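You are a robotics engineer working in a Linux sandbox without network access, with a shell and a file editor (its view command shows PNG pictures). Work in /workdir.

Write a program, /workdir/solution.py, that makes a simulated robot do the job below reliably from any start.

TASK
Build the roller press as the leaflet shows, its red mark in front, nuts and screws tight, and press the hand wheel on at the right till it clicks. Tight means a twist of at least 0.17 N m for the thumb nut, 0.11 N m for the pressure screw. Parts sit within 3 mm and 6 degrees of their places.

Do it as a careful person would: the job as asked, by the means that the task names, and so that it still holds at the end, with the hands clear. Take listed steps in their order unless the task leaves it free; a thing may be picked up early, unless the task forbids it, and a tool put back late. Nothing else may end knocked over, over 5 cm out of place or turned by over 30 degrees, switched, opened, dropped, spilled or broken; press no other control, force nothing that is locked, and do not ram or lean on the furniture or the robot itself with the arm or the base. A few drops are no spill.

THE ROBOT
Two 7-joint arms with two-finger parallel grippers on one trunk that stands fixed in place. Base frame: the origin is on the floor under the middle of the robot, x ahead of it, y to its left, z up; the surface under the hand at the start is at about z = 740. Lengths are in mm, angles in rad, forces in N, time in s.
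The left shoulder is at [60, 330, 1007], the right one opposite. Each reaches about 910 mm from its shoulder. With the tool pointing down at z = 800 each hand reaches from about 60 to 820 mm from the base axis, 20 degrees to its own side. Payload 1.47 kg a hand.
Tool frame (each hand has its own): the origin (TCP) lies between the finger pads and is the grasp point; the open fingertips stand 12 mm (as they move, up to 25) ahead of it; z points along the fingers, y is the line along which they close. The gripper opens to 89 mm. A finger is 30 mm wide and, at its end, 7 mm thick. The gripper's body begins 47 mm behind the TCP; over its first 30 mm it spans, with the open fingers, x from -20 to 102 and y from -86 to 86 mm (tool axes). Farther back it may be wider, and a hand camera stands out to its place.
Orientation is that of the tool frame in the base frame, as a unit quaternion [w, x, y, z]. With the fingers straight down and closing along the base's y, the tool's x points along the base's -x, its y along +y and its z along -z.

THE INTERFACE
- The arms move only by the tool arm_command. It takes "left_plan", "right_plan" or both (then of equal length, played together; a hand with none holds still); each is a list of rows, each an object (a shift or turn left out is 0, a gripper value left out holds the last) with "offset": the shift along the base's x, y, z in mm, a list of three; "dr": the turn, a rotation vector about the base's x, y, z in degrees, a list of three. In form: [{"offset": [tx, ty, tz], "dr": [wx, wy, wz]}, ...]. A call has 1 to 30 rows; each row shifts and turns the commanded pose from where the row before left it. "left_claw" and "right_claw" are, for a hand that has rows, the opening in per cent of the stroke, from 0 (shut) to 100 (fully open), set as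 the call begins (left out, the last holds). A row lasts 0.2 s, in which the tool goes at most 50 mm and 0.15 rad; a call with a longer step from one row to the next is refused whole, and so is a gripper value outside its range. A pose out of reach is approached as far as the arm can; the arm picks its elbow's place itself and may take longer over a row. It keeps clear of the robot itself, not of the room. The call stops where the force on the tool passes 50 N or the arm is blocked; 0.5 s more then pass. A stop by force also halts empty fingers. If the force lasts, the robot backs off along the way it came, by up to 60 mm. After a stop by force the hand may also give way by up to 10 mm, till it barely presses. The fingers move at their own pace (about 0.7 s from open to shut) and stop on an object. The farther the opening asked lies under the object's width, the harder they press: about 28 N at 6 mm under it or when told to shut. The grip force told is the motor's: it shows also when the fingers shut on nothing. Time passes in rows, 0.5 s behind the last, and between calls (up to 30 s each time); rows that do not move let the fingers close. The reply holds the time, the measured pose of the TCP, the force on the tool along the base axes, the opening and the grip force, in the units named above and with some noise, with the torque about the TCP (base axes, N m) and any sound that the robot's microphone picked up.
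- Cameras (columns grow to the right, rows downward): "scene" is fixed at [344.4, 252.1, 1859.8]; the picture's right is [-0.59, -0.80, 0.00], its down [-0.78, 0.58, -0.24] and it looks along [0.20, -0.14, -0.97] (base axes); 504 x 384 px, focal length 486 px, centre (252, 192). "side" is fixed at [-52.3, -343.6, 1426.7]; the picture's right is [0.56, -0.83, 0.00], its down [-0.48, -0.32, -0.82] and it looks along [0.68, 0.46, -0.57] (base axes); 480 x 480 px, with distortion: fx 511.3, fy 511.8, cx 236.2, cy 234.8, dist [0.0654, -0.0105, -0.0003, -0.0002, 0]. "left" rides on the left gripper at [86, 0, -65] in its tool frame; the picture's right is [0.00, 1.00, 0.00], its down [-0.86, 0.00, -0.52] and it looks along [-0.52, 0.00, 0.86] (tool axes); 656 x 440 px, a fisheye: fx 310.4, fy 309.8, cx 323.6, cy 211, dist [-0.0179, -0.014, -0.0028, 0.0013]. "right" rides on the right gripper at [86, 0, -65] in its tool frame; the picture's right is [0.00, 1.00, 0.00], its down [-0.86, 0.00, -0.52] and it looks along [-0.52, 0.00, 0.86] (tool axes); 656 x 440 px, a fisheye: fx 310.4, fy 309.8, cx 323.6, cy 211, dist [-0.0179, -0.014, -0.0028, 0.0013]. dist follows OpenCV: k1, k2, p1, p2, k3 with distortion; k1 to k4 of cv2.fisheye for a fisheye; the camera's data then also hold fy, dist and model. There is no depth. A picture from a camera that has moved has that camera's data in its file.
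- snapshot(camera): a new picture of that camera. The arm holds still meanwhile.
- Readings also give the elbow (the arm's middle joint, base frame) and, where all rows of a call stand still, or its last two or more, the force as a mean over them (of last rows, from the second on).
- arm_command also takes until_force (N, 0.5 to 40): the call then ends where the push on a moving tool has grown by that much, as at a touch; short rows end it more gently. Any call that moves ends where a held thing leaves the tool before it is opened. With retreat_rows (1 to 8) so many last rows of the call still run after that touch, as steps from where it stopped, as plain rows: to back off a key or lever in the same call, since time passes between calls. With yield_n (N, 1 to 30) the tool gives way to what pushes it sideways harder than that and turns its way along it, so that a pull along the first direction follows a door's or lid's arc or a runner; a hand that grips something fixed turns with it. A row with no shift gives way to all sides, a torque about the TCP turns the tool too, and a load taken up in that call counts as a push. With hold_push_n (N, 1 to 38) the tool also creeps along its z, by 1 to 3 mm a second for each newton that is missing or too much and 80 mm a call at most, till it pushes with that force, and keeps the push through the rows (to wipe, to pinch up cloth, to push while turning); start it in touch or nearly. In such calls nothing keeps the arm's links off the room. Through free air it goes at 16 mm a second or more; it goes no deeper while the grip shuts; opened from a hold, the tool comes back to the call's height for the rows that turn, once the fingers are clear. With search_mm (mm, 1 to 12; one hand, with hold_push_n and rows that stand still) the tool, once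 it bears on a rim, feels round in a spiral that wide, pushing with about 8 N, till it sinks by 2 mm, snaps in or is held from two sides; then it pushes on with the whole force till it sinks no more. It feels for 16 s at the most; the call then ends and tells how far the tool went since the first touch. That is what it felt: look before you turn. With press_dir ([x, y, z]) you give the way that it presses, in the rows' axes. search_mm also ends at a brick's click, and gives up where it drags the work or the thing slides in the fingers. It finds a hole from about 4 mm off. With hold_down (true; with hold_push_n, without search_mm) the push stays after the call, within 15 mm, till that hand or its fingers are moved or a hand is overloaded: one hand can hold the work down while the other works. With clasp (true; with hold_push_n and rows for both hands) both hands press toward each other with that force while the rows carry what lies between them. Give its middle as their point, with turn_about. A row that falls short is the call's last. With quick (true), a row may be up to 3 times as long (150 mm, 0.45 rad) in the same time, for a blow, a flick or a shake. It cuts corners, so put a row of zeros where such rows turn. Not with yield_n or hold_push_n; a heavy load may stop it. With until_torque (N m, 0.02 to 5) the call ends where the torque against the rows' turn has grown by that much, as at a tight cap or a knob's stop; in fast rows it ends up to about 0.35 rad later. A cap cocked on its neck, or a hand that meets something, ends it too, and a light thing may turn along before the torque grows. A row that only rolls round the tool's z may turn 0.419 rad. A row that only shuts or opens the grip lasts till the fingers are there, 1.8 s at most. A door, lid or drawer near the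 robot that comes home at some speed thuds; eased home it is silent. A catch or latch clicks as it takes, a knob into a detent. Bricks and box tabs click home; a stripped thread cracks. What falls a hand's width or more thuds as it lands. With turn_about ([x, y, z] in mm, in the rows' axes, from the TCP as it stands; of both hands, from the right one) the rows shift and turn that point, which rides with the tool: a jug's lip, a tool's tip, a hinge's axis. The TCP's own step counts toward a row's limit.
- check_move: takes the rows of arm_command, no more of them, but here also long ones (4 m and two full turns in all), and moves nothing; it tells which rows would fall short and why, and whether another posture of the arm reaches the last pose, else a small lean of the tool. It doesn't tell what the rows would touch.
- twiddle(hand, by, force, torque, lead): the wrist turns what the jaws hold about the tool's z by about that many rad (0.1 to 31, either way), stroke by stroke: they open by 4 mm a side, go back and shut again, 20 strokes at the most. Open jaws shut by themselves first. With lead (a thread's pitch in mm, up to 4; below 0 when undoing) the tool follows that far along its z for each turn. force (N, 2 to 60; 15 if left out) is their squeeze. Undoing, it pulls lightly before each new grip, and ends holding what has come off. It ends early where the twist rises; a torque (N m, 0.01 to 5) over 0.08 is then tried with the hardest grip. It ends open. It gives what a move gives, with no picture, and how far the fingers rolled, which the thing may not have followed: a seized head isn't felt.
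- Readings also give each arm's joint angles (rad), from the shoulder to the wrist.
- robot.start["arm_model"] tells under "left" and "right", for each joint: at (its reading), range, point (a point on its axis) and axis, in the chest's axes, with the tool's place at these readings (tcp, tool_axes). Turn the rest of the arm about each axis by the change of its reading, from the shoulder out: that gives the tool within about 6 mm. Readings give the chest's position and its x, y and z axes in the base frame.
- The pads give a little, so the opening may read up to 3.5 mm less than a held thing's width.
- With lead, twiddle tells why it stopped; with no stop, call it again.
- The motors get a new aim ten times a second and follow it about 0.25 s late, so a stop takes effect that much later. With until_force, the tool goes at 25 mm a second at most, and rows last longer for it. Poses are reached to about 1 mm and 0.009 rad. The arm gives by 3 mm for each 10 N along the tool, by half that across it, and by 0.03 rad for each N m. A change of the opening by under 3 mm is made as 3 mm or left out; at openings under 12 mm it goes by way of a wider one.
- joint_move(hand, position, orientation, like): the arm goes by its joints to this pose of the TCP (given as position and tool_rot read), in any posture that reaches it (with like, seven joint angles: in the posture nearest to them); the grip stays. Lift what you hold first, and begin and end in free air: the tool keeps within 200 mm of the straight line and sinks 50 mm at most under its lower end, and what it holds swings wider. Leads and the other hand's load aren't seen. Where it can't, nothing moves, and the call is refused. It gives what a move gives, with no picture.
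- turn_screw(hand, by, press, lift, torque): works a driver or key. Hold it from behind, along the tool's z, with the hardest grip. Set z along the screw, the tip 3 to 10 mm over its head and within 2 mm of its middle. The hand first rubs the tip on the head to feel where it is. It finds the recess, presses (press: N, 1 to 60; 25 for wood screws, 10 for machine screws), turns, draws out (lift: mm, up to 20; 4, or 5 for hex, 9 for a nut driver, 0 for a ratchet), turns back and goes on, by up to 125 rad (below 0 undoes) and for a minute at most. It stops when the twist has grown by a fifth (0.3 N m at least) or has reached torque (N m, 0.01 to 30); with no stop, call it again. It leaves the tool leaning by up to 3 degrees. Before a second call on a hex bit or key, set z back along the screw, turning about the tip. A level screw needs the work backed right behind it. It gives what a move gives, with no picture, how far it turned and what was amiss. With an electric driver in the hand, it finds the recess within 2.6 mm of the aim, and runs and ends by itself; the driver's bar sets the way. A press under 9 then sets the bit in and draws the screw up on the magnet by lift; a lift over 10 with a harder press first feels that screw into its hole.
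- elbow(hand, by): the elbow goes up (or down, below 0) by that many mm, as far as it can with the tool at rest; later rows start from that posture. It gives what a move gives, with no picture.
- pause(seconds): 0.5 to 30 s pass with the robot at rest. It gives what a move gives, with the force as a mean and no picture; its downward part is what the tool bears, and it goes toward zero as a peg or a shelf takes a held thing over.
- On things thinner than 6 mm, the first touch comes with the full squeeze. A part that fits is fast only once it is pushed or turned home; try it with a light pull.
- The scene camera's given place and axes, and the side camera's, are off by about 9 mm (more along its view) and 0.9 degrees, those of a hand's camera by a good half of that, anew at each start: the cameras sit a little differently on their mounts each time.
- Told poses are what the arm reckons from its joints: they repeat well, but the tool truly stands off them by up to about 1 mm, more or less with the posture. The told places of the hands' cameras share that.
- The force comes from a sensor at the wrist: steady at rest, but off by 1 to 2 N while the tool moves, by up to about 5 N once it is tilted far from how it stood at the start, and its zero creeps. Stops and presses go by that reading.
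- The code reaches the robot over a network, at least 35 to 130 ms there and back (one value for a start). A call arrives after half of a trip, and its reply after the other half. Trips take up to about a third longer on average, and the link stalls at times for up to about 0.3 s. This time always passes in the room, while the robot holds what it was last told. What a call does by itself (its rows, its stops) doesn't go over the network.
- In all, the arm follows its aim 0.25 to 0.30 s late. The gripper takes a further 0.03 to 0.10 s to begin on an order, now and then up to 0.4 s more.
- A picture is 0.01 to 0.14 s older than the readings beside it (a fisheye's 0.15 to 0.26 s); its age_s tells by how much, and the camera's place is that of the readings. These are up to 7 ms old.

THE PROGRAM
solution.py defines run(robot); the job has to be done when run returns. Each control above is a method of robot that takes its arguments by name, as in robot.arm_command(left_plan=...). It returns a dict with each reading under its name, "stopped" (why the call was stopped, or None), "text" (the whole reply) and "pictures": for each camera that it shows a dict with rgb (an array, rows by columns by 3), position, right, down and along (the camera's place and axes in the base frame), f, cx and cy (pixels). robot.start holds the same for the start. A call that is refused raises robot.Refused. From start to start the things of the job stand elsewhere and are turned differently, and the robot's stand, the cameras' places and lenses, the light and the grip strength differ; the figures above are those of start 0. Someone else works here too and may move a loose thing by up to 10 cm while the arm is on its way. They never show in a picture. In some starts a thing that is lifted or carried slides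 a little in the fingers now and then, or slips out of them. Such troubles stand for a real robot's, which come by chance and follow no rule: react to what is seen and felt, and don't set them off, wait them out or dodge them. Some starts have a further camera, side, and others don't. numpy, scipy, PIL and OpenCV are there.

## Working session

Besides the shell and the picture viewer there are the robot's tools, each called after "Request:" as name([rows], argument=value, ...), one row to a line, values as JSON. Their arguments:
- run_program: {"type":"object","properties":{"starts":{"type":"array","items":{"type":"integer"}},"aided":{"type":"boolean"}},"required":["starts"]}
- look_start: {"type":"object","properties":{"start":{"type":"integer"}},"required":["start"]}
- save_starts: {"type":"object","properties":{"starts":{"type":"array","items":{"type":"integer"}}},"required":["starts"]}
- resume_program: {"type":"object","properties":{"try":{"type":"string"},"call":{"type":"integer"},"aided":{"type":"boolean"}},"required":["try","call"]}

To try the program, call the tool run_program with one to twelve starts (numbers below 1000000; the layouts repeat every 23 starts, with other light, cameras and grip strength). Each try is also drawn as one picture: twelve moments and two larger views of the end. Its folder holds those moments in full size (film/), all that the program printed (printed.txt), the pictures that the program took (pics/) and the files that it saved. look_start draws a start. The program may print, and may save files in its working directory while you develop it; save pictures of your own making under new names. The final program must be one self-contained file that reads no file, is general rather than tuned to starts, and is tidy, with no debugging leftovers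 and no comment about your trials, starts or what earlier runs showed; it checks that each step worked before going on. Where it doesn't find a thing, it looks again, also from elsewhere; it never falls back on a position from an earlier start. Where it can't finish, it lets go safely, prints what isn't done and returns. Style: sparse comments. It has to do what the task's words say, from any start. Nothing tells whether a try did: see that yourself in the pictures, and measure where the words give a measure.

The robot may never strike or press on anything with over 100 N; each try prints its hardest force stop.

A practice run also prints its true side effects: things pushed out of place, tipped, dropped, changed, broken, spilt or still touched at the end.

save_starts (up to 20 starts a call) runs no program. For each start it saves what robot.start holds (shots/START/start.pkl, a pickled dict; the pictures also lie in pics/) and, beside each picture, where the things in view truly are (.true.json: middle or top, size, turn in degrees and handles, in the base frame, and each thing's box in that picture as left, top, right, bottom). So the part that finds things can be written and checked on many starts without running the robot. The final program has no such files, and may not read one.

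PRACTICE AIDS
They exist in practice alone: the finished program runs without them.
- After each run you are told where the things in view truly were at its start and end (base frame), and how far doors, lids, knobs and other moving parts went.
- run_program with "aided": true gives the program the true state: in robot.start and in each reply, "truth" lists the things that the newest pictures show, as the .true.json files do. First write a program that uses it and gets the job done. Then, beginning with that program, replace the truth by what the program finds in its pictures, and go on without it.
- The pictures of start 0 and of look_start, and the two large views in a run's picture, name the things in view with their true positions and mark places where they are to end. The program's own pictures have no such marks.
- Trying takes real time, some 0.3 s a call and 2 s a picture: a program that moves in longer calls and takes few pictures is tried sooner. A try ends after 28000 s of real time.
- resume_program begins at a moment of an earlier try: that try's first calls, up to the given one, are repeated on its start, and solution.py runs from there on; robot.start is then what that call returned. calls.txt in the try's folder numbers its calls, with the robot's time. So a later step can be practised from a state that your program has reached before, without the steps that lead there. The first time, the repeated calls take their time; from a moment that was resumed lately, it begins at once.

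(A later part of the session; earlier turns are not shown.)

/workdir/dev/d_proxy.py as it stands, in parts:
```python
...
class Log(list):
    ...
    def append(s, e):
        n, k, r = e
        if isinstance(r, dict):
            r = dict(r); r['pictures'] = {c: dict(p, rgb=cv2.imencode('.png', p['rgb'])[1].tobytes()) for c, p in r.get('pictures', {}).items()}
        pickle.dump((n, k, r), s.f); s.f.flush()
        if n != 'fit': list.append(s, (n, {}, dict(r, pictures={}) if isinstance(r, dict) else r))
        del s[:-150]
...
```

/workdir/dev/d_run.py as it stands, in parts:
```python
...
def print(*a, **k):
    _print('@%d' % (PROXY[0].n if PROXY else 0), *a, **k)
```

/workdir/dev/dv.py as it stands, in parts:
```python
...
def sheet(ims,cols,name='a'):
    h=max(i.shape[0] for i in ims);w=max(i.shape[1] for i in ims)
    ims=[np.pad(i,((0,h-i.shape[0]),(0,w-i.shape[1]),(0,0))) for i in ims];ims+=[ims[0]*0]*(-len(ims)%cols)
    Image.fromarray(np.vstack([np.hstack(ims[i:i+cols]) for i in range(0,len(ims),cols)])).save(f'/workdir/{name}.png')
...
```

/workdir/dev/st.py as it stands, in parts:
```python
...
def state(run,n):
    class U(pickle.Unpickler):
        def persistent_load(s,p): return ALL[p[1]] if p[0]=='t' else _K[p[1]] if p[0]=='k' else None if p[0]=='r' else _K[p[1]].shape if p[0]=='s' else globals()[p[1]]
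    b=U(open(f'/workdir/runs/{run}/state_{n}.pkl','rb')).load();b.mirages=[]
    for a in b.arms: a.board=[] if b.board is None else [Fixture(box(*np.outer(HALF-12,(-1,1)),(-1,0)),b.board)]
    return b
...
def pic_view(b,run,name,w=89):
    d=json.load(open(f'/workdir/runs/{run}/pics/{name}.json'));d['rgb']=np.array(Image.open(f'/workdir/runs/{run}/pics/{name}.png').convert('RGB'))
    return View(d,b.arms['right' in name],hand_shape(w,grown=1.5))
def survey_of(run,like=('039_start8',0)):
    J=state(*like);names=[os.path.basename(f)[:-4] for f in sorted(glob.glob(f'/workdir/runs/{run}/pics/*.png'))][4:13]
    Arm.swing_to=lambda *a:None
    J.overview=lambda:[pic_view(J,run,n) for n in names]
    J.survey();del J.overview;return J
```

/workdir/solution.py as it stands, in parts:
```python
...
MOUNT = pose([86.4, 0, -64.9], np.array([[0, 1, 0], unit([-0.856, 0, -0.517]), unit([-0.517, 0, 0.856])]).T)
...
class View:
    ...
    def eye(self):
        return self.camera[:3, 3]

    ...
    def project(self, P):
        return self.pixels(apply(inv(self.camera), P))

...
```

Request:
run_program(starts=[1033,1034,1035,1036,1037,1038,1039,1040,1041,1042], aided=false)

```text
start 1033: the program ran to its end; ended at 2477 s after 752 calls; force stops 0; side effects: none; picture: runs/046_start1033/film.png
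truly, at the start (base frame, mm): press base middle [618.0, 132.0, 809.0], turned -90.0 degrees; bed roller middle [679.0, -74.0, 762.0], turned 180.0 degrees; drive roller middle [744.0, -87.0, 762.0], turned 180.0 degrees; side cheek middle [673.0, 266.0, 792.0], turned -90.0 degrees; thin runner middle [620.0, -73.0, 754.0], turned 180.0 degrees; brass bearing middle [493.0, 259.0, 758.0], turned -78.0 degrees; brass bearing middle [507.0, 408.0, 758.0], turned -90.0 degrees; red bridge middle [612.0, -208.0, 757.0], turned -90.0 degrees; side cheek middle [674.0, 328.0, 792.0], turned -90.0 degrees; thin runner middle [570.0, -73.0, 754.0], turned 180.0 degrees; brass bearing middle [488.0, 324.0, 758.0], turned -54.0 degrees; brass bearing middle [507.0, 476.0, 758.0], turned -90.0 degrees; red bridge middle [611.0, -263.0, 757.0], turned -90.0 degrees; sliding bed middle [653.0, 451.0, 765.0], turned -118.0 degrees; thumb nut middle [502.0, 7.0, 753.0], turned -90.0 degrees; thumb nut middle [502.0, -46.0, 753.0], turned -90.0 degrees
truly, at the end (base frame, mm): press base middle [618.0, 132.0, 809.0], turned -90.0 degrees; bed roller middle [619.0, 131.0, 787.0], turned 180.0 degrees; drive roller middle [618.0, 119.0, 825.0], turned 179.0 degrees; side cheek middle [619.0, 194.0, 806.0], turned -90.0 degrees; thin runner middle [548.0, 131.0, 795.0], turned 0.0 degrees; brass bearing middle [619.0, 194.0, 782.0], turned -90.0 degrees; brass bearing middle [619.0, 195.0, 830.0], turned -90.0 degrees; red bridge middle [618.0, 69.0, 857.0], turned 90.0 degrees; side cheek middle [618.0, 69.0, 806.0], turned -90.0 degrees; thin runner middle [689.0, 131.0, 795.0], turned 180.0 degrees; brass bearing middle [619.0, 68.0, 782.0], turned -90.0 degrees; brass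 bearing middle [618.0, 69.0, 830.0], turned -90.0 degrees; red bridge middle [620.0, 195.0, 857.0], turned -90.0 degrees; sliding bed middle [619.0, 131.0, 814.0], turned 90.0 degrees; thumb nut middle [647.0, 68.0, 869.0], turned -89.0 degrees; thumb nut middle [589.0, 69.0, 869.0], turned -172.0 degrees
Looking again, as the sliding bed slipped out of the fingers.
Looking again, as the thumb nut is not where it was.
A thumb nut bears a twist of 0.32 N m.
A thumb nut bears a twist of 0.36 N m.
A thumb nut bears a twist of 0.26 N m.
A thumb nut bears a twist of 0.33 N m.
The press is built: nuts and screws were turned till they held, and the wheel clicked.

start 1034: the program ran to its end; ended at 2346 s after 723 calls; force stops 0; side effects: none; picture: runs/046_start1034/film.png
truly, at the start (base frame, mm): press base middle [605.0, 130.0, 809.0], turned -90.0 degrees; bed roller middle [667.0, -75.0, 762.0], turned -180.0 degrees; drive roller middle [732.0, -88.0, 762.0], turned -180.0 degrees; side cheek middle [660.0, 265.0, 792.0], turned -90.0 degrees; thin runner middle [608.0, -75.0, 754.0], turned -180.0 degrees; brass bearing middle [450.0, 556.0, 758.0], turned 40.0 degrees; brass bearing middle [493.0, 406.0, 758.0], turned -90.0 degrees; red bridge middle [600.0, -210.0, 757.0], turned -90.0 degrees; side cheek middle [660.0, 327.0, 792.0], turned -90.0 degrees; thin runner middle [558.0, -75.0, 754.0], turned -180.0 degrees; brass bearing middle [465.0, 346.0, 758.0], turned 44.0 degrees; brass bearing middle [493.0, 474.0, 758.0], turned -90.0 degrees; red bridge middle [600.0, -265.0, 757.0], turned -90.0 degrees; sliding bed middle [635.0, 466.0, 763.0], turned 149.0 degrees; thumb nut middle [490.0, 5.0, 753.0], turned -90.0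 degrees; thumb nut middle [490.0, -48.0, 753.0], turned -90.0 degrees
truly, at the end (base frame, mm): press base middle [605.0, 130.0, 809.0], turned -90.0 degrees; bed roller middle [606.0, 129.0, 787.0], turned 180.0 degrees; drive roller middle [606.0, 118.0, 825.0], turned 179.0 degrees; side cheek middle [606.0, 193.0, 806.0], turned -90.0 degrees; thin runner middle [676.0, 130.0, 795.0], turned 180.0 degrees; brass bearing middle [606.0, 193.0, 782.0], turned 89.0 degrees; brass bearing middle [605.0, 68.0, 830.0], turned -90.0 degrees; red bridge middle [606.0, 193.0, 857.0], turned -90.0 degrees; side cheek middle [606.0, 67.0, 806.0], turned -90.0 degrees; thin runner middle [536.0, 130.0, 795.0], turned 0.0 degrees; brass bearing middle [606.0, 67.0, 782.0], turned -90.0 degrees; brass bearing middle [607.0, 193.0, 830.0], turned -90.0 degrees; red bridge middle [606.0, 68.0, 857.0], turned 90.0 degrees; sliding bed middle [606.0, 130.0, 814.0], turned 90.0 degrees; thumb nut middle [635.0, 193.0, 869.0], turned 132.0 degrees; thumb nut middle [577.0, 193.0, 869.0], turned 36.0 degrees
A thumb nut bears a twist of 0.26 N m.
A thumb nut bears a twist of 0.26 N m.
A thumb nut bears a twist of 0.30 N m.
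A thumb nut bears a twist of 0.39 N m.
The press is built: nuts and screws were turned till they held, and the wheel clicked.

start 1035: the program ran to its end; ended at 2541 s after 824 calls; force stops 0; side effects: none; picture: runs/046_start1035/film.png
truly, at the start (base frame, mm): press base middle [613.0, 176.0, 809.0], turned -91.0 degrees; bed roller middle [671.0, -30.0, 762.0], turned 179.0 degrees; drive roller middle [735.0, -45.0, 762.0], turned 179.0 degrees; side cheek middle [670.0, 310.0, 792.0], turned -91.0 degrees; thin runner middle [612.0, -29.0, 754.0], turned 179.0 degrees; brass bearing middle [530.0, 301.0, 758.0], turned 100.0 degrees; brass bearing middle [506.0, 454.0, 758.0], turned -91.0 degrees; red bridge middle [601.0, -164.0, 757.0], turned -91.0 degrees; side cheek middle [672.0, 372.0, 792.0], turned -91.0 degrees; thin runner middle [562.0, -28.0, 754.0], turned 179.0 degrees; brass bearing middle [476.0, 364.0, 758.0], turned 106.0 degrees; brass bearing middle [508.0, 522.0, 758.0], turned -91.0 degrees; red bridge middle [600.0, -219.0, 757.0], turned -91.0 degrees; sliding bed middle [653.0, 538.0, 764.0], turned 101.0 degrees; thumb nut middle [495.0, 53.0, 753.0], turned -91.0 degrees; thumb nut middle [494.0, 0.0, 753.0], turned -91.0 degrees
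truly, at the end (base frame, mm): press base middle [613.0, 176.0, 809.0], turned -91.0 degrees; bed roller middle [614.0, 175.0, 787.0], turned 178.0 degrees; drive roller middle [613.0, 164.0, 825.0], turned 178.0 degrees; side cheek middle [616.0, 239.0, 806.0], turned -92.0 degrees; thin runner middle [544.0, 179.0, 795.0], turned 178.0 degrees; brass bearing middle [616.0, 238.0, 782.0], turned 88.0 degrees; brass bearing middle [616.0, 239.0, 830.0], turned -92.0 degrees; red bridge middle [616.0, 239.0, 857.0], turned -92.0 degrees; side cheek middle [612.0, 114.0, 806.0], turned -91.0 degrees; thin runner middle [684.0, 174.0, 795.0], turned 178.0 degrees; brass bearing middle [612.0, 113.0, 782.0], turned 88.0 degrees; brass bearing middle [612.0, 114.0, 830.0], turned 89.0 degrees; red bridge middle [613.0, 113.0, 857.0], turned -91.0 degrees; sliding bed middle [611.0, 177.0, 814.0], turned -92.0 degrees; thumb nut middle [644.0, 238.0, 869.0], turned -108.0 degrees; thumb nut middle [586.0, 240.0, 869.0], turned -179.0 degrees
Looking again, as the sliding bed slipped out of the fingers.
Looking again, as the sliding bed slipped out of the fingers.
Looking again, as the bridge slipped out of the fingers.
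A thumb nut bears a twist of 0.24 N m.
A thumb nut bears a twist of 0.30 N m.
A thumb nut bears a twist of 0.25 N m.
A thumb nut bears a twist of 0.32 N m.
The press is built: nuts and screws were turned till they held, and the wheel clicked.

start 1036: the program ran to its end; ended at 2335 s after 753 calls; force stops 0; side effects: none; picture: runs/046_start1036/film.png
truly, at the start (base frame, mm): press base middle [609.0, 187.0, 809.0], turned -90.0 degrees; bed roller middle [669.0, -18.0, 762.0], turned 180.0 degrees; drive roller middle [734.0, -32.0, 762.0], turned 180.0 degrees; side cheek middle [665.0, 322.0, 792.0], turned -90.0 degrees; thin runner middle [610.0, -18.0, 754.0], turned 180.0 degrees; brass bearing middle [500.0, 368.0, 758.0], turned -146.0 degrees; brass bearing middle [499.0, 464.0, 758.0], turned -90.0 degrees; red bridge middle [601.0, -153.0, 757.0], turned -90.0 degrees; side cheek middle [665.0, 384.0, 792.0], turned -90.0 degrees; thin runner middle [560.0, -17.0, 754.0], turned 180.0 degrees; brass bearing middle [581.0, 460.0, 758.0], turned 76.0 degrees; brass bearing middle [499.0, 532.0, 758.0], turned -90.0 degrees; red bridge middle [600.0, -208.0, 757.0], turned -90.0 degrees; sliding bed middle [739.0, 561.0, 763.0], turned 161.0 degrees; thumb nut middle [492.0, 63.0, 753.0], turned -90.0 degrees; thumb nut middle [492.0, 10.0, 753.0], turned -90.0 degrees
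truly, at the end (base frame, mm): press base middle [609.0, 187.0, 809.0], turned -91.0 degrees; bed roller middle [609.0, 186.0, 787.0], turned -1.0 degrees; drive roller middle [609.0, 175.0, 825.0], turned 179.0 degrees; side cheek middle [610.0, 249.0, 806.0], turned -91.0 degrees; thin runner middle [679.0, 186.0, 795.0], turned 179.0 degrees; brass bearing middle [608.0, 124.0, 782.0], turned -91.0 degrees; brass bearing middle [608.0, 124.0, 830.0], turned -91.0 degrees; red bridge middle [610.0, 249.0, 857.0], turned -91.0 degrees; side cheek middle [608.0, 124.0, 806.0], turned -91.0 degrees; thin runner middle [539.0, 188.0, 795.0], turned -1.0 degrees; brass bearing middle [610.0, 249.0, 782.0], turned 89.0 degrees; brass bearing middle [610.0, 250.0, 830.0], turned 89.0 degrees; red bridge middle [609.0, 124.0, 857.0], turned -91.0 degrees; sliding bed middle [608.0, 187.0, 814.0], turned -91.0 degrees; thumb nut middle [579.0, 124.0, 869.0], turned 76.0 degrees; thumb nut middle [581.0, 250.0, 869.0], turned -146.0 degrees
A thumb nut bears a twist of 0.30 N m.
A thumb nut bears a twist of 0.29 N m.
A thumb nut bears a twist of 0.25 N m.
A thumb nut bears a twist of 0.35 N m.
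The press is built: nuts and screws were turned till they held, and the wheel clicked.

start 1037: the program ran to its end; ended at 2330 s after 801 calls; force stops 0; side effects: none; picture: runs/046_start1037/film.png
truly, at the start (base frame, mm): press base middle [606.0, 139.0, 809.0], turned -90.0 degrees; bed roller middle [669.0, -66.0, 762.0], turned -180.0 degrees; drive roller middle [734.0, -79.0, 762.0], turned -180.0 degrees; side cheek middle [661.0, 274.0, 792.0], turned -90.0 degrees; thin runner middle [610.0, -66.0, 754.0], turned -180.0 degrees; brass bearing middle [498.0, 264.0, 758.0], turned 8.0 degrees; brass bearing middle [494.0, 414.0, 758.0], turned -90.0 degrees; red bridge middle [602.0, -201.0, 757.0], turned -90.0 degrees; side cheek middle [661.0, 336.0, 792.0], turned -90.0 degrees; thin runner middle [560.0, -66.0, 754.0], turned -180.0 degrees; brass bearing middle [539.0, 567.0, 758.0], turned -9.0 degrees; brass bearing middle [493.0, 482.0, 758.0], turned -90.0 degrees; red bridge middle [602.0, -256.0, 757.0], turned -90.0 degrees; sliding bed middle [736.0, 423.0, 763.0], turned -89.0 degrees; thumb nut middle [492.0, 13.0, 753.0], turned -90.0 degrees; thumb nut middle [492.0, -40.0, 753.0], turned -90.0 degrees
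truly, at the end (base frame, mm): press base middle [606.0, 137.0, 809.0], turned -90.0 degrees; bed roller middle [604.0, 137.0, 787.0], turned 180.0 degrees; drive roller middle [604.0, 124.0, 825.0], turned 0.0 degrees; side cheek middle [605.0, 75.0, 806.0], turned -90.0 degrees; thin runner middle [675.0, 138.0, 795.0], turned -180.0 degrees; brass bearing middle [605.0, 75.0, 782.0], turned -90.0 degrees; brass bearing middle [605.0, 201.0, 830.0], turned -90.0 degrees; red bridge middle [605.0, 200.0, 857.0], turned -90.0 degrees; side cheek middle [605.0, 200.0, 806.0], turned -90.0 degrees; thin runner middle [535.0, 137.0, 795.0], turned -180.0 degrees; brass bearing middle [605.0, 200.0, 782.0], turned 90.0 degrees; brass bearing middle [604.0, 76.0, 830.0], turned -90.0 degrees; red bridge middle [606.0, 74.0, 857.0], turned 91.0 degrees; sliding bed middle [605.0, 137.0, 814.0], turned 90.0 degrees; thumb nut middle [635.0, 75.0, 869.0], turned 83.0 degrees; thumb nut middle [576.0, 200.0, 869.0], turned -93.0 degrees
A thumb nut bears a twist of 0.29 N m.
A thumb nut bears a twist of 0.27 N m.
A thumb nut bears a twist of 0.29 N m.
A thumb nut bears a twist of 0.31 N m.
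The press is built: nuts and screws were turned till they held, and the wheel clicked.

start 1038: the program ran to its end; ended at 2346 s after 754 calls; force stops 0; side effects: none; picture: runs/046_start1038/film.png
truly, at the start (base frame, mm): press base middle [605.0, 80.0, 809.0], turned -90.0 degrees; bed roller middle [667.0, -125.0, 762.0], turned -180.0 degrees; drive roller middle [732.0, -138.0, 762.0], turned -180.0 degrees; side cheek middle [660.0, 215.0, 792.0], turned -90.0 degrees; thin runner middle [608.0, -125.0, 754.0], turned -180.0 degrees; brass bearing middle [524.0, 250.0, 758.0], turned 151.0 degrees; brass bearing middle [493.0, 356.0, 758.0], turned -90.0 degrees; red bridge middle [600.0, -260.0, 757.0], turned -90.0 degrees; side cheek middle [660.0, 277.0, 792.0], turned -90.0 degrees; thin runner middle [558.0, -125.0, 754.0], turned -180.0 degrees; brass bearing middle [567.0, 453.0, 758.0], turned 158.0 degrees; brass bearing middle [493.0, 424.0, 758.0], turned -90.0 degrees; red bridge middle [600.0, -315.0, 757.0], turned -90.0 degrees; sliding bed middle [707.0, 450.0, 763.0], turned 129.0 degrees; thumb nut middle [490.0, -45.0, 753.0], turned -90.0 degrees; thumb nut middle [490.0, -98.0, 753.0], turned -90.0 degrees
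truly, at the end (base frame, mm): press base middle [605.0, 80.0, 809.0], turned -90.0 degrees; bed roller middle [606.0, 80.0, 787.0], turned 180.0 degrees; drive roller middle [606.0, 68.0, 825.0], turned -180.0 degrees; side cheek middle [606.0, 143.0, 806.0], turned -90.0 degrees; thin runner middle [535.0, 81.0, 795.0], turned 0.0 degrees; brass bearing middle [606.0, 143.0, 782.0], turned -90.0 degrees; brass bearing middle [606.0, 18.0, 830.0], turned 90.0 degrees; red bridge middle [605.0, 18.0, 857.0], turned 91.0 degrees; side cheek middle [606.0, 17.0, 806.0], turned -90.0 degrees; thin runner middle [675.0, 79.0, 795.0], turned 180.0 degrees; brass bearing middle [605.0, 17.0, 782.0], turned 89.0 degrees; brass bearing middle [605.0, 143.0, 830.0], turned -90.0 degrees; red bridge middle [606.0, 143.0, 857.0], turned -90.0 degrees; sliding bed middle [604.0, 80.0, 814.0], turned -90.0 degrees; thumb nut middle [635.0, 143.0, 869.0], turned 99.0 degrees; thumb nut middle [634.0, 17.0, 869.0], turned -169.0 degrees
A thumb nut bears a twist of 0.26 N m.
A thumb nut bears a twist of 0.25 N m.
A thumb nut bears a twist of 0.29 N m.
A thumb nut bears a twist of 0.28 N m.
The press is built: nuts and screws were turned till they held, and the wheel clicked.

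start 1039: the program ran to its end; ended at 2300 s after 863 calls; force stops 0; side effects: none; picture: runs/046_start1039/film.png
truly, at the start (base frame, mm): press base middle [605.0, 130.0, 809.0], turned -90.0 degrees; bed roller middle [667.0, -75.0, 762.0], turned -180.0 degrees; drive roller middle [732.0, -88.0, 762.0], turned -180.0 degrees; side cheek middle [660.0, 265.0, 792.0], turned -90.0 degrees; thin runner middle [608.0, -75.0, 754.0], turned -180.0 degrees; brass bearing middle [559.0, 507.0, 758.0], turned -76.0 degrees; brass bearing middle [493.0, 406.0, 758.0], turned -90.0 degrees; red bridge middle [600.0, -210.0, 757.0], turned -90.0 degrees; side cheek middle [660.0, 327.0, 792.0], turned -90.0 degrees; thin runner middle [558.0, -75.0, 754.0], turned -180.0 degrees; brass bearing middle [454.0, 559.0, 758.0], turned -98.0 degrees; brass bearing middle [493.0, 474.0, 758.0], turned -90.0 degrees; red bridge middle [600.0, -265.0, 757.0], turned -90.0 degrees; sliding bed middle [698.0, 505.0, 763.0], turned 128.0 degrees; thumb nut middle [490.0, 5.0, 753.0], turned -90.0 degrees; thumb nut middle [490.0, -48.0, 753.0], turned -90.0 degrees
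truly, at the end (base frame, mm): press base middle [605.0, 130.0, 809.0], turned -90.0 degrees; bed roller middle [604.0, 128.0, 787.0], turned -180.0 degrees; drive roller middle [605.0, 117.0, 825.0], turned 179.0 degrees; side cheek middle [604.0, 67.0, 806.0], turned -90.0 degrees; thin runner middle [675.0, 129.0, 795.0], turned 0.0 degrees; brass bearing middle [605.0, 66.0, 782.0], turned 90.0 degrees; brass bearing middle [604.0, 67.0, 830.0], turned -90.0 degrees; red bridge middle [605.0, 192.0, 857.0], turned -90.0 degrees; side cheek middle [605.0, 192.0, 806.0], turned -90.0 degrees; thin runner middle [534.0, 129.0, 795.0], turned 0.0 degrees; brass bearing middle [605.0, 192.0, 782.0], turned -90.0 degrees; brass bearing middle [605.0, 193.0, 830.0], turned -90.0 degrees; red bridge middle [604.0, 66.0, 857.0], turned 90.0 degrees; sliding bed middle [603.0, 129.0, 814.0], turned -90.0 degrees; thumb nut middle [634.0, 192.0, 869.0], turned 46.0 degrees; thumb nut middle [576.0, 67.0, 869.0], turned 26.0 degrees
A thumb nut bears a twist of 0.28 N m.
A thumb nut bears a twist of 0.21 N m.
A thumb nut bears a twist of 0.29 N m.
A thumb nut bears a twist of 0.19 N m.
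The press is built: nuts and screws were turned till they held, and the wheel clicked.

start 1040: the program ran to its end; ended at 2796 s after 987 calls; force stops 0; side effects: none; picture: runs/046_start1040/film.png
truly, at the start (base frame, mm): press base middle [601.0, 38.0, 809.0], turned 83.0 degrees; bed roller middle [697.0, -165.0, 762.0], turned -180.0 degrees; drive roller middle [762.0, -179.0, 762.0], turned 180.0 degrees; side cheek middle [690.0, 175.0, 792.0], turned -90.0 degrees; thin runner middle [638.0, -165.0, 754.0], turned -180.0 degrees; brass bearing middle [565.0, 201.0, 758.0], turned -159.0 degrees; brass bearing middle [523.0, 316.0, 758.0], turned -90.0 degrees; red bridge middle [630.0, -300.0, 757.0], turned -90.0 degrees; side cheek middle [690.0, 237.0, 792.0], turned -90.0 degrees; thin runner middle [588.0, -165.0, 754.0], turned -180.0 degrees; brass bearing middle [517.0, 443.0, 758.0], turned 7.0 degrees; brass bearing middle [523.0, 384.0, 758.0], turned -90.0 degrees; red bridge middle [630.0, -355.0, 757.0], turned -90.0 degrees; sliding bed middle [738.0, 401.0, 764.0], turned 93.0 degrees; thumb nut middle [520.0, -85.0, 753.0], turned -90.0 degrees; thumb nut middle [520.0, -138.0, 753.0], turned -90.0 degrees
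truly, at the end (base frame, mm): press base middle [634.0, 51.0, 809.0], turned -87.0 degrees; bed roller middle [633.0, 51.0, 787.0], turned 3.0 degrees; drive roller middle [634.0, 40.0, 825.0], turned -177.0 degrees; side cheek middle [636.0, -11.0, 806.0], turned -87.0 degrees; thin runner middle [563.0, 48.0, 795.0], turned 3.0 degrees; brass bearing middle [636.0, -11.0, 782.0], turned -87.0 degrees; brass bearing middle [636.0, -10.0, 830.0], turned -87.0 degrees; red bridge middle [637.0, -11.0, 857.0], turned 93.0 degrees; side cheek middle [631.0, 114.0, 806.0], turned -87.0 degrees; thin runner middle [703.0, 55.0, 795.0], turned 3.0 degrees; brass bearing middle [630.0, 114.0, 782.0], turned -87.0 degrees; brass bearing middle [630.0, 114.0, 830.0], turned -87.0 degrees; red bridge middle [632.0, 114.0, 857.0], turned -87.0 degrees; sliding bed middle [633.0, 51.0, 814.0], turned 93.0 degrees; thumb nut middle [660.0, 116.0, 869.0], turned 6.0 degrees; thumb nut middle [608.0, -13.0, 869.0], turned -81.0 degrees
Looking again, as the bearing is not where it was.
A thumb nut bears a twist of 0.29 N m.
A thumb nut bears a twist of 0.24 N m.
A thumb nut bears a twist of 0.17 N m.
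A thumb nut bears a twist of 0.34 N m.
The press is built: nuts and screws were turned till they held, and the wheel clicked.

start 1041: the program ran to its end; ended at 2836 s after 903 calls; force stops 0; side effects: none; picture: runs/046_start1041/film.png
truly, at the start (base frame, mm): press base middle [605.0, 130.0, 809.0], turned -90.0 degrees; bed roller middle [667.0, -75.0, 762.0], turned -180.0 degrees; drive roller middle [732.0, -88.0, 762.0], turned -180.0 degrees; side cheek middle [660.0, 265.0, 792.0], turned -90.0 degrees; thin runner middle [608.0, -75.0, 754.0], turned -180.0 degrees; brass bearing middle [785.0, 286.0, 756.0], turned -115.0 degrees; brass bearing middle [493.0, 406.0, 758.0], turned -90.0 degrees; red bridge middle [600.0, -210.0, 757.0], turned -90.0 degrees; side cheek middle [660.0, 327.0, 792.0], turned -90.0 degrees; thin runner middle [558.0, -75.0, 754.0], turned -180.0 degrees; brass bearing middle [465.0, 556.0, 758.0], turned -143.0 degrees; brass bearing middle [493.0, 474.0, 758.0], turned -90.0 degrees; red bridge middle [600.0, -265.0, 757.0], turned -90.0 degrees; sliding bed middle [632.0, 515.0, 762.0], turned 131.0 degrees; thumb nut middle [490.0, 5.0, 753.0], turned -90.0 degrees; thumb nut middle [490.0, -48.0, 753.0], turned -90.0 degrees
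truly, at the end (base frame, mm): press base middle [605.0, 129.0, 809.0], turned -90.0 degrees; bed roller middle [604.0, 128.0, 787.0], turned 180.0 degrees; drive roller middle [604.0, 117.0, 825.0], turned 179.0 degrees; side cheek middle [604.0, 191.0, 806.0], turned -90.0 degrees; thin runner middle [674.0, 129.0, 795.0], turned 180.0 degrees; brass bearing middle [605.0, 191.0, 782.0], turned 90.0 degrees; brass bearing middle [604.0, 192.0, 830.0], turned -90.0 degrees; red bridge middle [605.0, 191.0, 857.0], turned -91.0 degrees; side cheek middle [604.0, 66.0, 806.0], turned -90.0 degrees; thin runner middle [534.0, 129.0, 795.0], turned 180.0 degrees; brass bearing middle [604.0, 67.0, 830.0], turned -90.0 degrees; brass bearing middle [604.0, 66.0, 782.0], turned 90.0 degrees; red bridge middle [604.0, 66.0, 857.0], turned 90.0 degrees; sliding bed middle [604.0, 128.0, 814.0], turned -90.0 degrees; thumb nut middle [576.0, 66.0, 869.0], turned -178.0 degrees; thumb nut middle [634.0, 192.0, 869.0], turned -176.0 degrees
Looking again, as joint_move was refused: it found no way there; nothing moved.
Looking again, as the bearing is not where it was.
A thumb nut bears a twist of 0.22 N m.
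A thumb nut bears a twist of 0.28 N m.
A thumb nut bears a twist of 0.26 N m.
A thumb nut bears a twist of 0.28 N m.
The press is built: nuts and screws were turned till they held, and the wheel clicked.

start 1042: the program ran to its end; ended at 2278 s after 780 calls; force stops 0; side effects: none; picture: runs/046_start1042/film.png
truly, at the start (base frame, mm): press base middle [609.0, 127.0, 809.0], turned -91.0 degrees; bed roller middle [666.0, -79.0, 762.0], turned 179.0 degrees; drive roller middle [731.0, -94.0, 762.0], turned 179.0 degrees; side cheek middle [668.0, 261.0, 792.0], turned -91.0 degrees; thin runner middle [607.0, -78.0, 754.0], turned 179.0 degrees; brass bearing middle [547.0, 270.0, 758.0], turned 20.0 degrees; brass bearing middle [504.0, 406.0, 758.0], turned -91.0 degrees; red bridge middle [595.0, -212.0, 757.0], turned -91.0 degrees; side cheek middle [669.0, 323.0, 792.0], turned -91.0 degrees; thin runner middle [557.0, -76.0, 754.0], turned 179.0 degrees; brass bearing middle [577.0, 415.0, 758.0], turned 8.0 degrees; brass bearing middle [506.0, 474.0, 758.0], turned -91.0 degrees; red bridge middle [594.0, -267.0, 757.0], turned -91.0 degrees; sliding bed middle [746.0, 449.0, 763.0], turned 87.0 degrees; thumb nut middle [507.0, 21.0, 753.0], turned 180.0 degrees; thumb nut middle [490.0, -48.0, 753.0], turned -91.0 degrees
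truly, at the end (base frame, mm): press base middle [610.0, 127.0, 809.0], turned -92.0 degrees; bed roller middle [610.0, 126.0, 787.0], turned 178.0 degrees; drive roller middle [609.0, 115.0, 825.0], turned 177.0 degrees; side cheek middle [612.0, 190.0, 806.0], turned -92.0 degrees; thin runner middle [680.0, 124.0, 795.0], turned -2.0 degrees; brass bearing middle [613.0, 190.0, 782.0], turned -92.0 degrees; brass bearing middle [612.0, 190.0, 830.0], turned -92.0 degrees; red bridge middle [612.0, 190.0, 857.0], turned -92.0 degrees; side cheek middle [608.0, 64.0, 806.0], turned -92.0 degrees; thin runner middle [540.0, 130.0, 795.0], turned 178.0 degrees; brass bearing middle [608.0, 65.0, 782.0], turned -92.0 degrees; brass bearing middle [607.0, 65.0, 830.0], turned 88.0 degrees; red bridge middle [607.0, 65.0, 857.0], turned 88.0 degrees; sliding bed middle [610.0, 128.0, 814.0], turned -92.0 degrees; thumb nut middle [579.0, 65.0, 869.0], turned 160.0 degrees; thumb nut middle [637.0, 63.0, 869.0], turned 72.0 degrees
A thumb nut bears a twist of 0.26 N m.
A thumb nut bears a twist of 0.28 N m.
A thumb nut bears a twist of 0.41 N m.
A thumb nut bears a twist of 0.27 N m.
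The press is built: nuts and screws were turned till they held, and the wheel clicked.
```

```bash
cd /workdir; cmp solution.py dev/final_v3.py && echo same; ls runs/046_start1040 runs/046_start1040/film; python - <<'E'
from PIL import Image
print(Image.open('/workdir/runs/046_start1040/film.png').size)
E
grep -n -i "twiddle" runs/046_start1040/calls.txt | cut -c1-260 | head -30; tail -30 runs/046_start1040/calls.txt | cut -c1-220
```

```text
same
runs/046_start1040:
calls.txt
film
film.png
pics
printed.txt
solution.py

runs/046_start1040/film:
00_0s.png
01_52s.png
02_136s.png
03_219s.png
04_348s.png
05_537s.png
06_835s.png
07_1101s.png
08_1445s.png
09_1856s.png
10_2330s.png
11_2796s.png
(1280, 1000)
525:525 1041.3 s twiddle
526:526 1101.3 s twiddle
527:527 1135.7 s twiddle
557:557 1250.2 s twiddle
558:558 1310.4 s twiddle
559:559 1371.8 s twiddle
560:560 1397.9 s twiddle
594:594 1519.6 s twiddle
595:595 1579.0 s twiddle
596:596 1613.2 s twiddle
597:597 1649.3 s twiddle
628:628 1762.2 s twiddle
629:629 1821.6 s twiddle
630:630 1856.3 s twiddle
848:848 2267.9 s twiddle
849:849 2329.7 s twiddle
850:850 2363.8 s twiddle
903:903 2506.9 s twiddle
904:904 2570.2 s twiddle
905:905 2604.5 s twiddle
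912:912 2624.9 s twiddle
921:921 2651.9 s twiddle
958 2725.3 s arm_command
959 2726.7 s arm_command
960 2729.0 s arm_command
961 2731.2 s arm_command
962 2732.5 s arm_command
963 2733.8 s arm_command
964 2735.1 s arm_command
965 2736.3 s arm_command
966 2737.6 s arm_command
967 2738.8 s arm_command
968 2740.2 s arm_command
969 2741.5 s arm_command
970 2742.8 s arm_command
971 2743.9 s arm_command
972 2745.1 s arm_command
973 2751.9 s arm_command
974 2753.8 s arm_command
975 2757.9 s arm_command
976 2765.0 s arm_command
977 2765.2 s snapshot
978 2770.1 s arm_command
979 2770.2 s snapshot
980 2775.1 s arm_command
981 2775.3 s snapshot
982 2785.6 s arm_command
983 2787.1 s arm_command
984 2788.6 s arm_command
985 2790.1 s arm_command
986 2794.2 s arm_command
987 2796.1 s arm_command
```

View /workdir/runs/046_start1040/film.png

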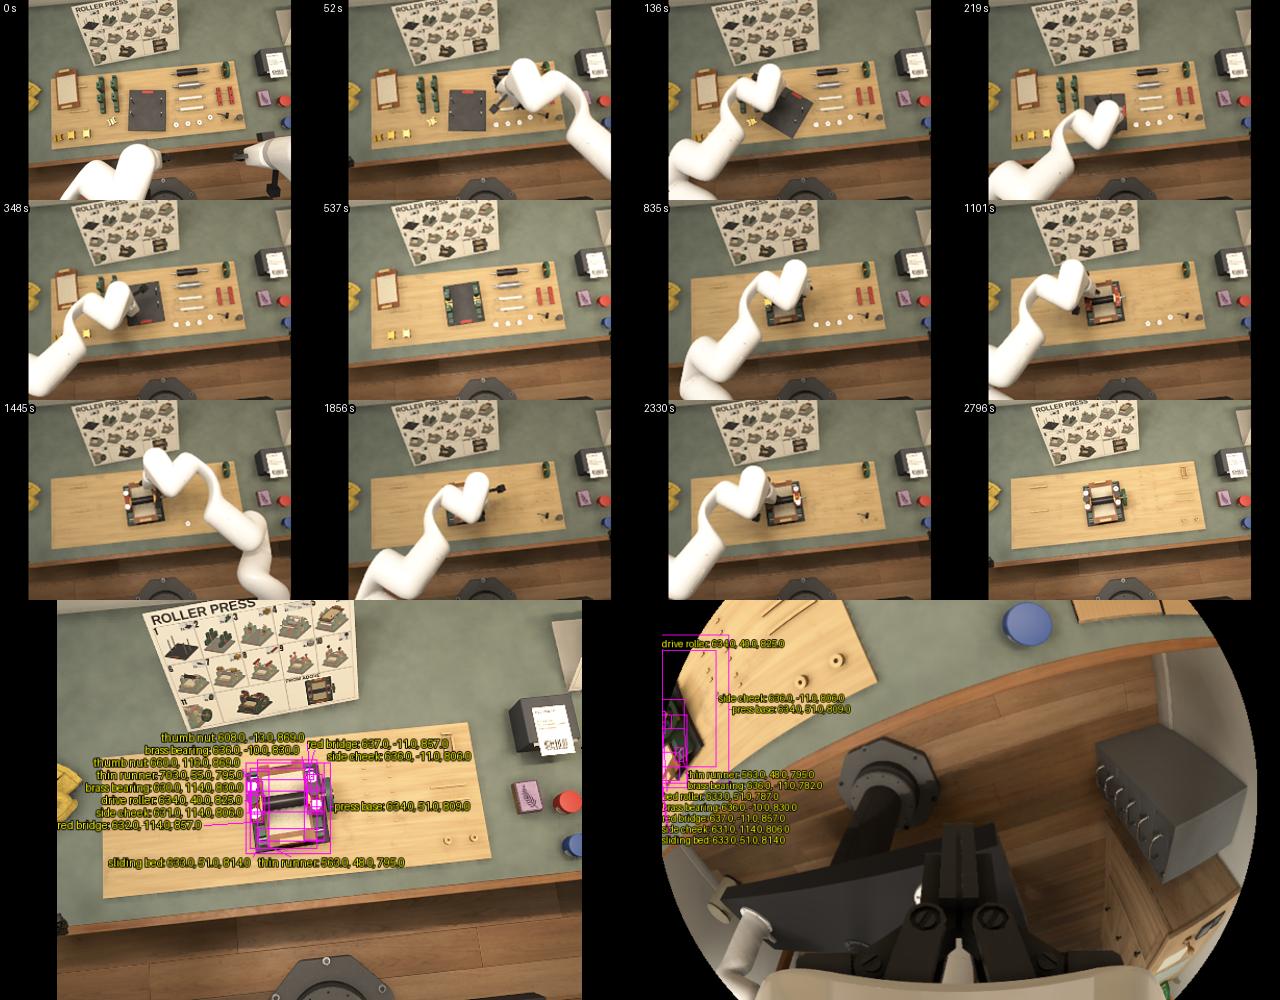

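```bash
cd /workdir/dev && cat > z1.py <<'E'
from st import *
J=state('039_start8',0)
for a in J.arms: a.mount=MOUNT
at={1033:(618,132),1034:(605,130),1035:(613,176),1036:(609,187),1037:(606,137),1038:(605,80),1039:(605,130),1040:(634,51),1041:(605,129),1042:(610,127)}
ims=[]
for s,xy in at.items():
    run=f'046_start{s}';N=sorted((os.path.basename(f)[:-4] for f in glob.glob(f'/workdir/runs/{run}/pics/*.png')),key=lambda n:int(n.split('_')[0]))[-3:]
    V=sorted((pic_view(J,run,n) for n in N),key=lambda v:v.eye[0])
    for v in (V[0],min(V[1:],key=lambda v:v.eye[1])):
        c=v.project(np.array([*xy,810.]));im=cv2.getRectSubPix(v.rgb,(310,310),(float(c[0]),float(c[1])))
        cv2.putText(im,str(s),(4,22),0,.7,(0,255,255),2);ims.append(im)
sheet(ims,5)
E
OMP_NUM_THREADS=1 python z1.py; cd ..; grep -n -E "open\(|pickle|truth|import |print\(" solution.py | cut -c1-150; grep -n "#" solution.py | cut -c1-150
```

```text
2:import contextlib
3:import dataclasses
4:import functools
5:import itertools
7:import cv2
8:import numpy as np
9:from scipy import ndimage
10:from scipy.spatial.transform import Rotation
1520:                print(f"Looking again, as {new}.")
1950:        print(f"A thumb nut bears a twist of {borne:.2f} N m.")
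2030:        print(f"Giving up, as {error}. Not done: {', '.join(dict.fromkeys(task[0] for task in tasks))}.")
2033:        print(f"In doubt: {doubt}.")
2035:        print("The press is built: nuts and screws were turned till they held, and the wheel clicked.")
12:# ---------------------------------------------------------------- frames
81:# ---------------------------------------------------------------- shapes
195:# ---------------------------------------------------------------- the parts (mm; in the press x is back, y left, z up)
198:HALF = np.array([166, 441])  # the board's half depth and length
326:# ---------------------------------------------------------------- pictures and model fitting
613:# ---------------------------------------------------------------- the arms
835:# ---------------------------------------------------------------- finding things
1050:# ---------------------------------------------------------------- choosing grasps
1312:# ---------------------------------------------------------------- keeping track of the table
1496:# ---------------------------------------------------------------- the work
1498:RELAY, STRANDED = 8, 70  # the costs of one more putting down, and of knowing no way on
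1554:    # ------------------------------------------------------------ taking and putting down
1683:    # ------------------------------------------------------------ fitting parts in
1814:    # ------------------------------------------------------------ the base
1870:    # ------------------------------------------------------------ bed, nuts, screws and wheel
1996:    # ------------------------------------------------------------ the whole job
```

View /workdir/a.png

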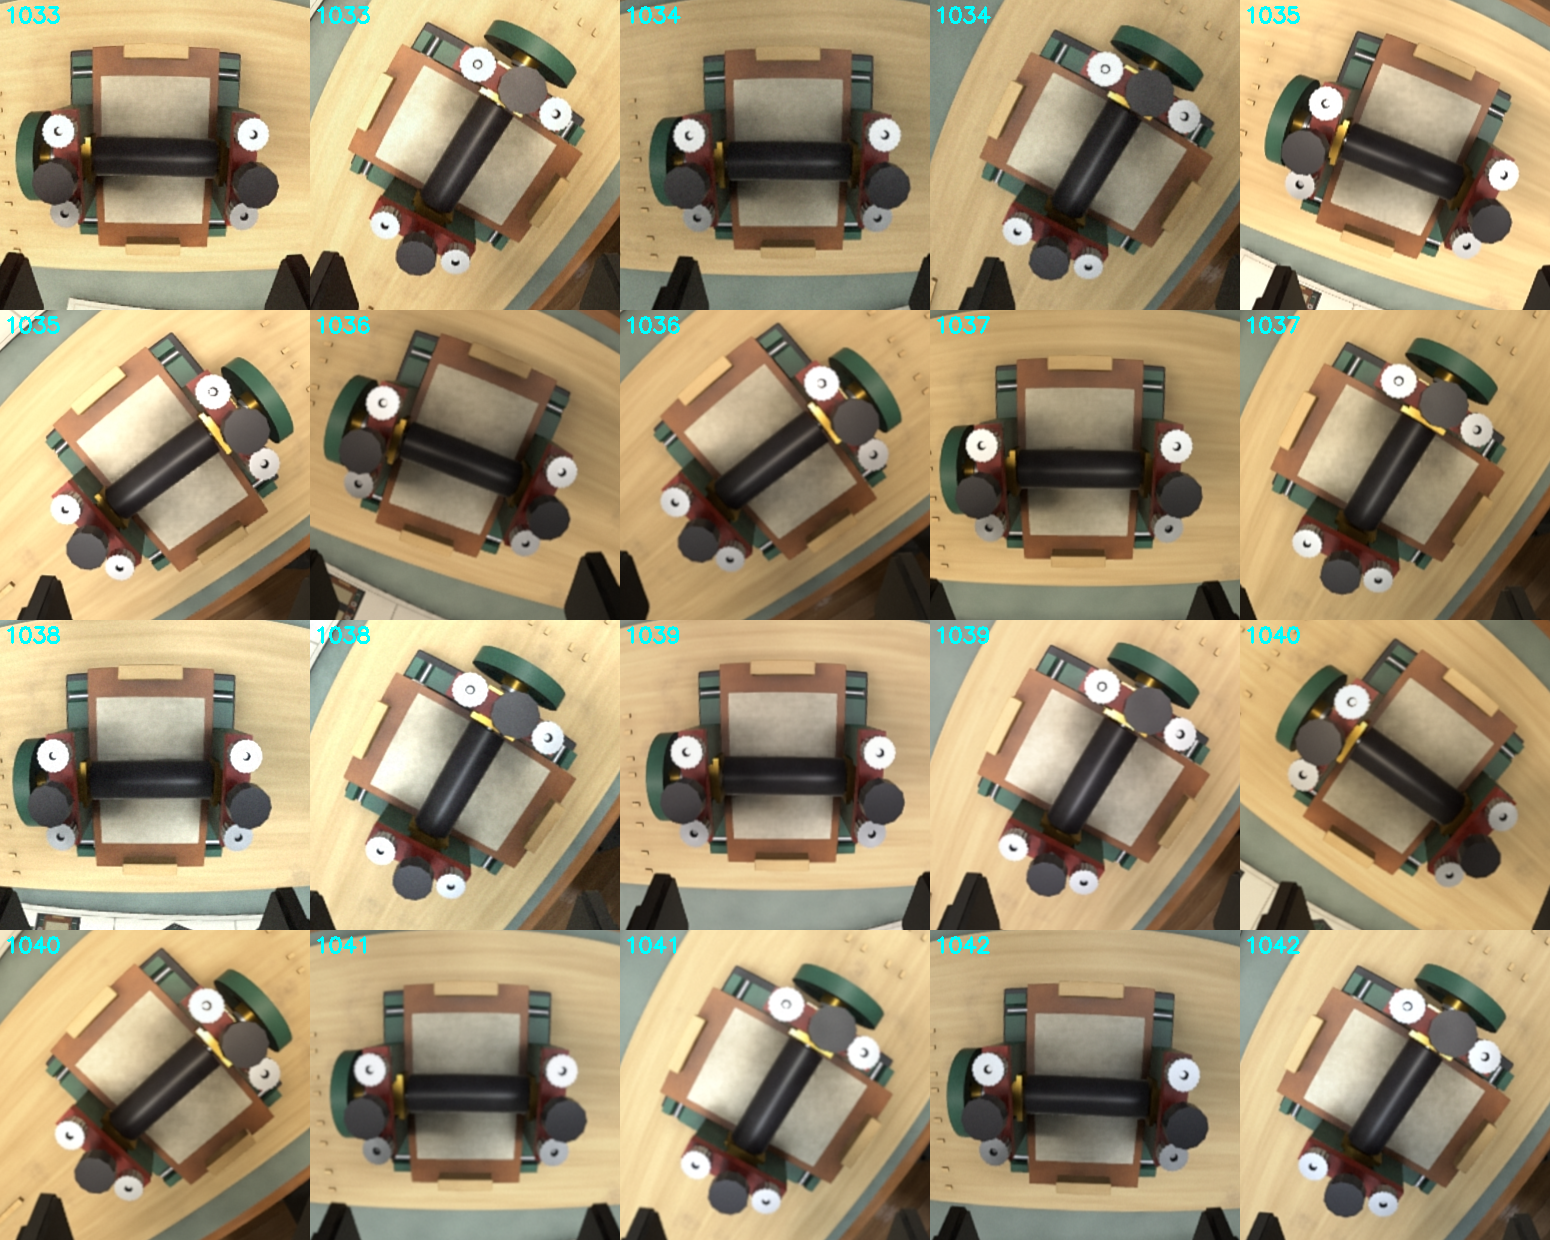

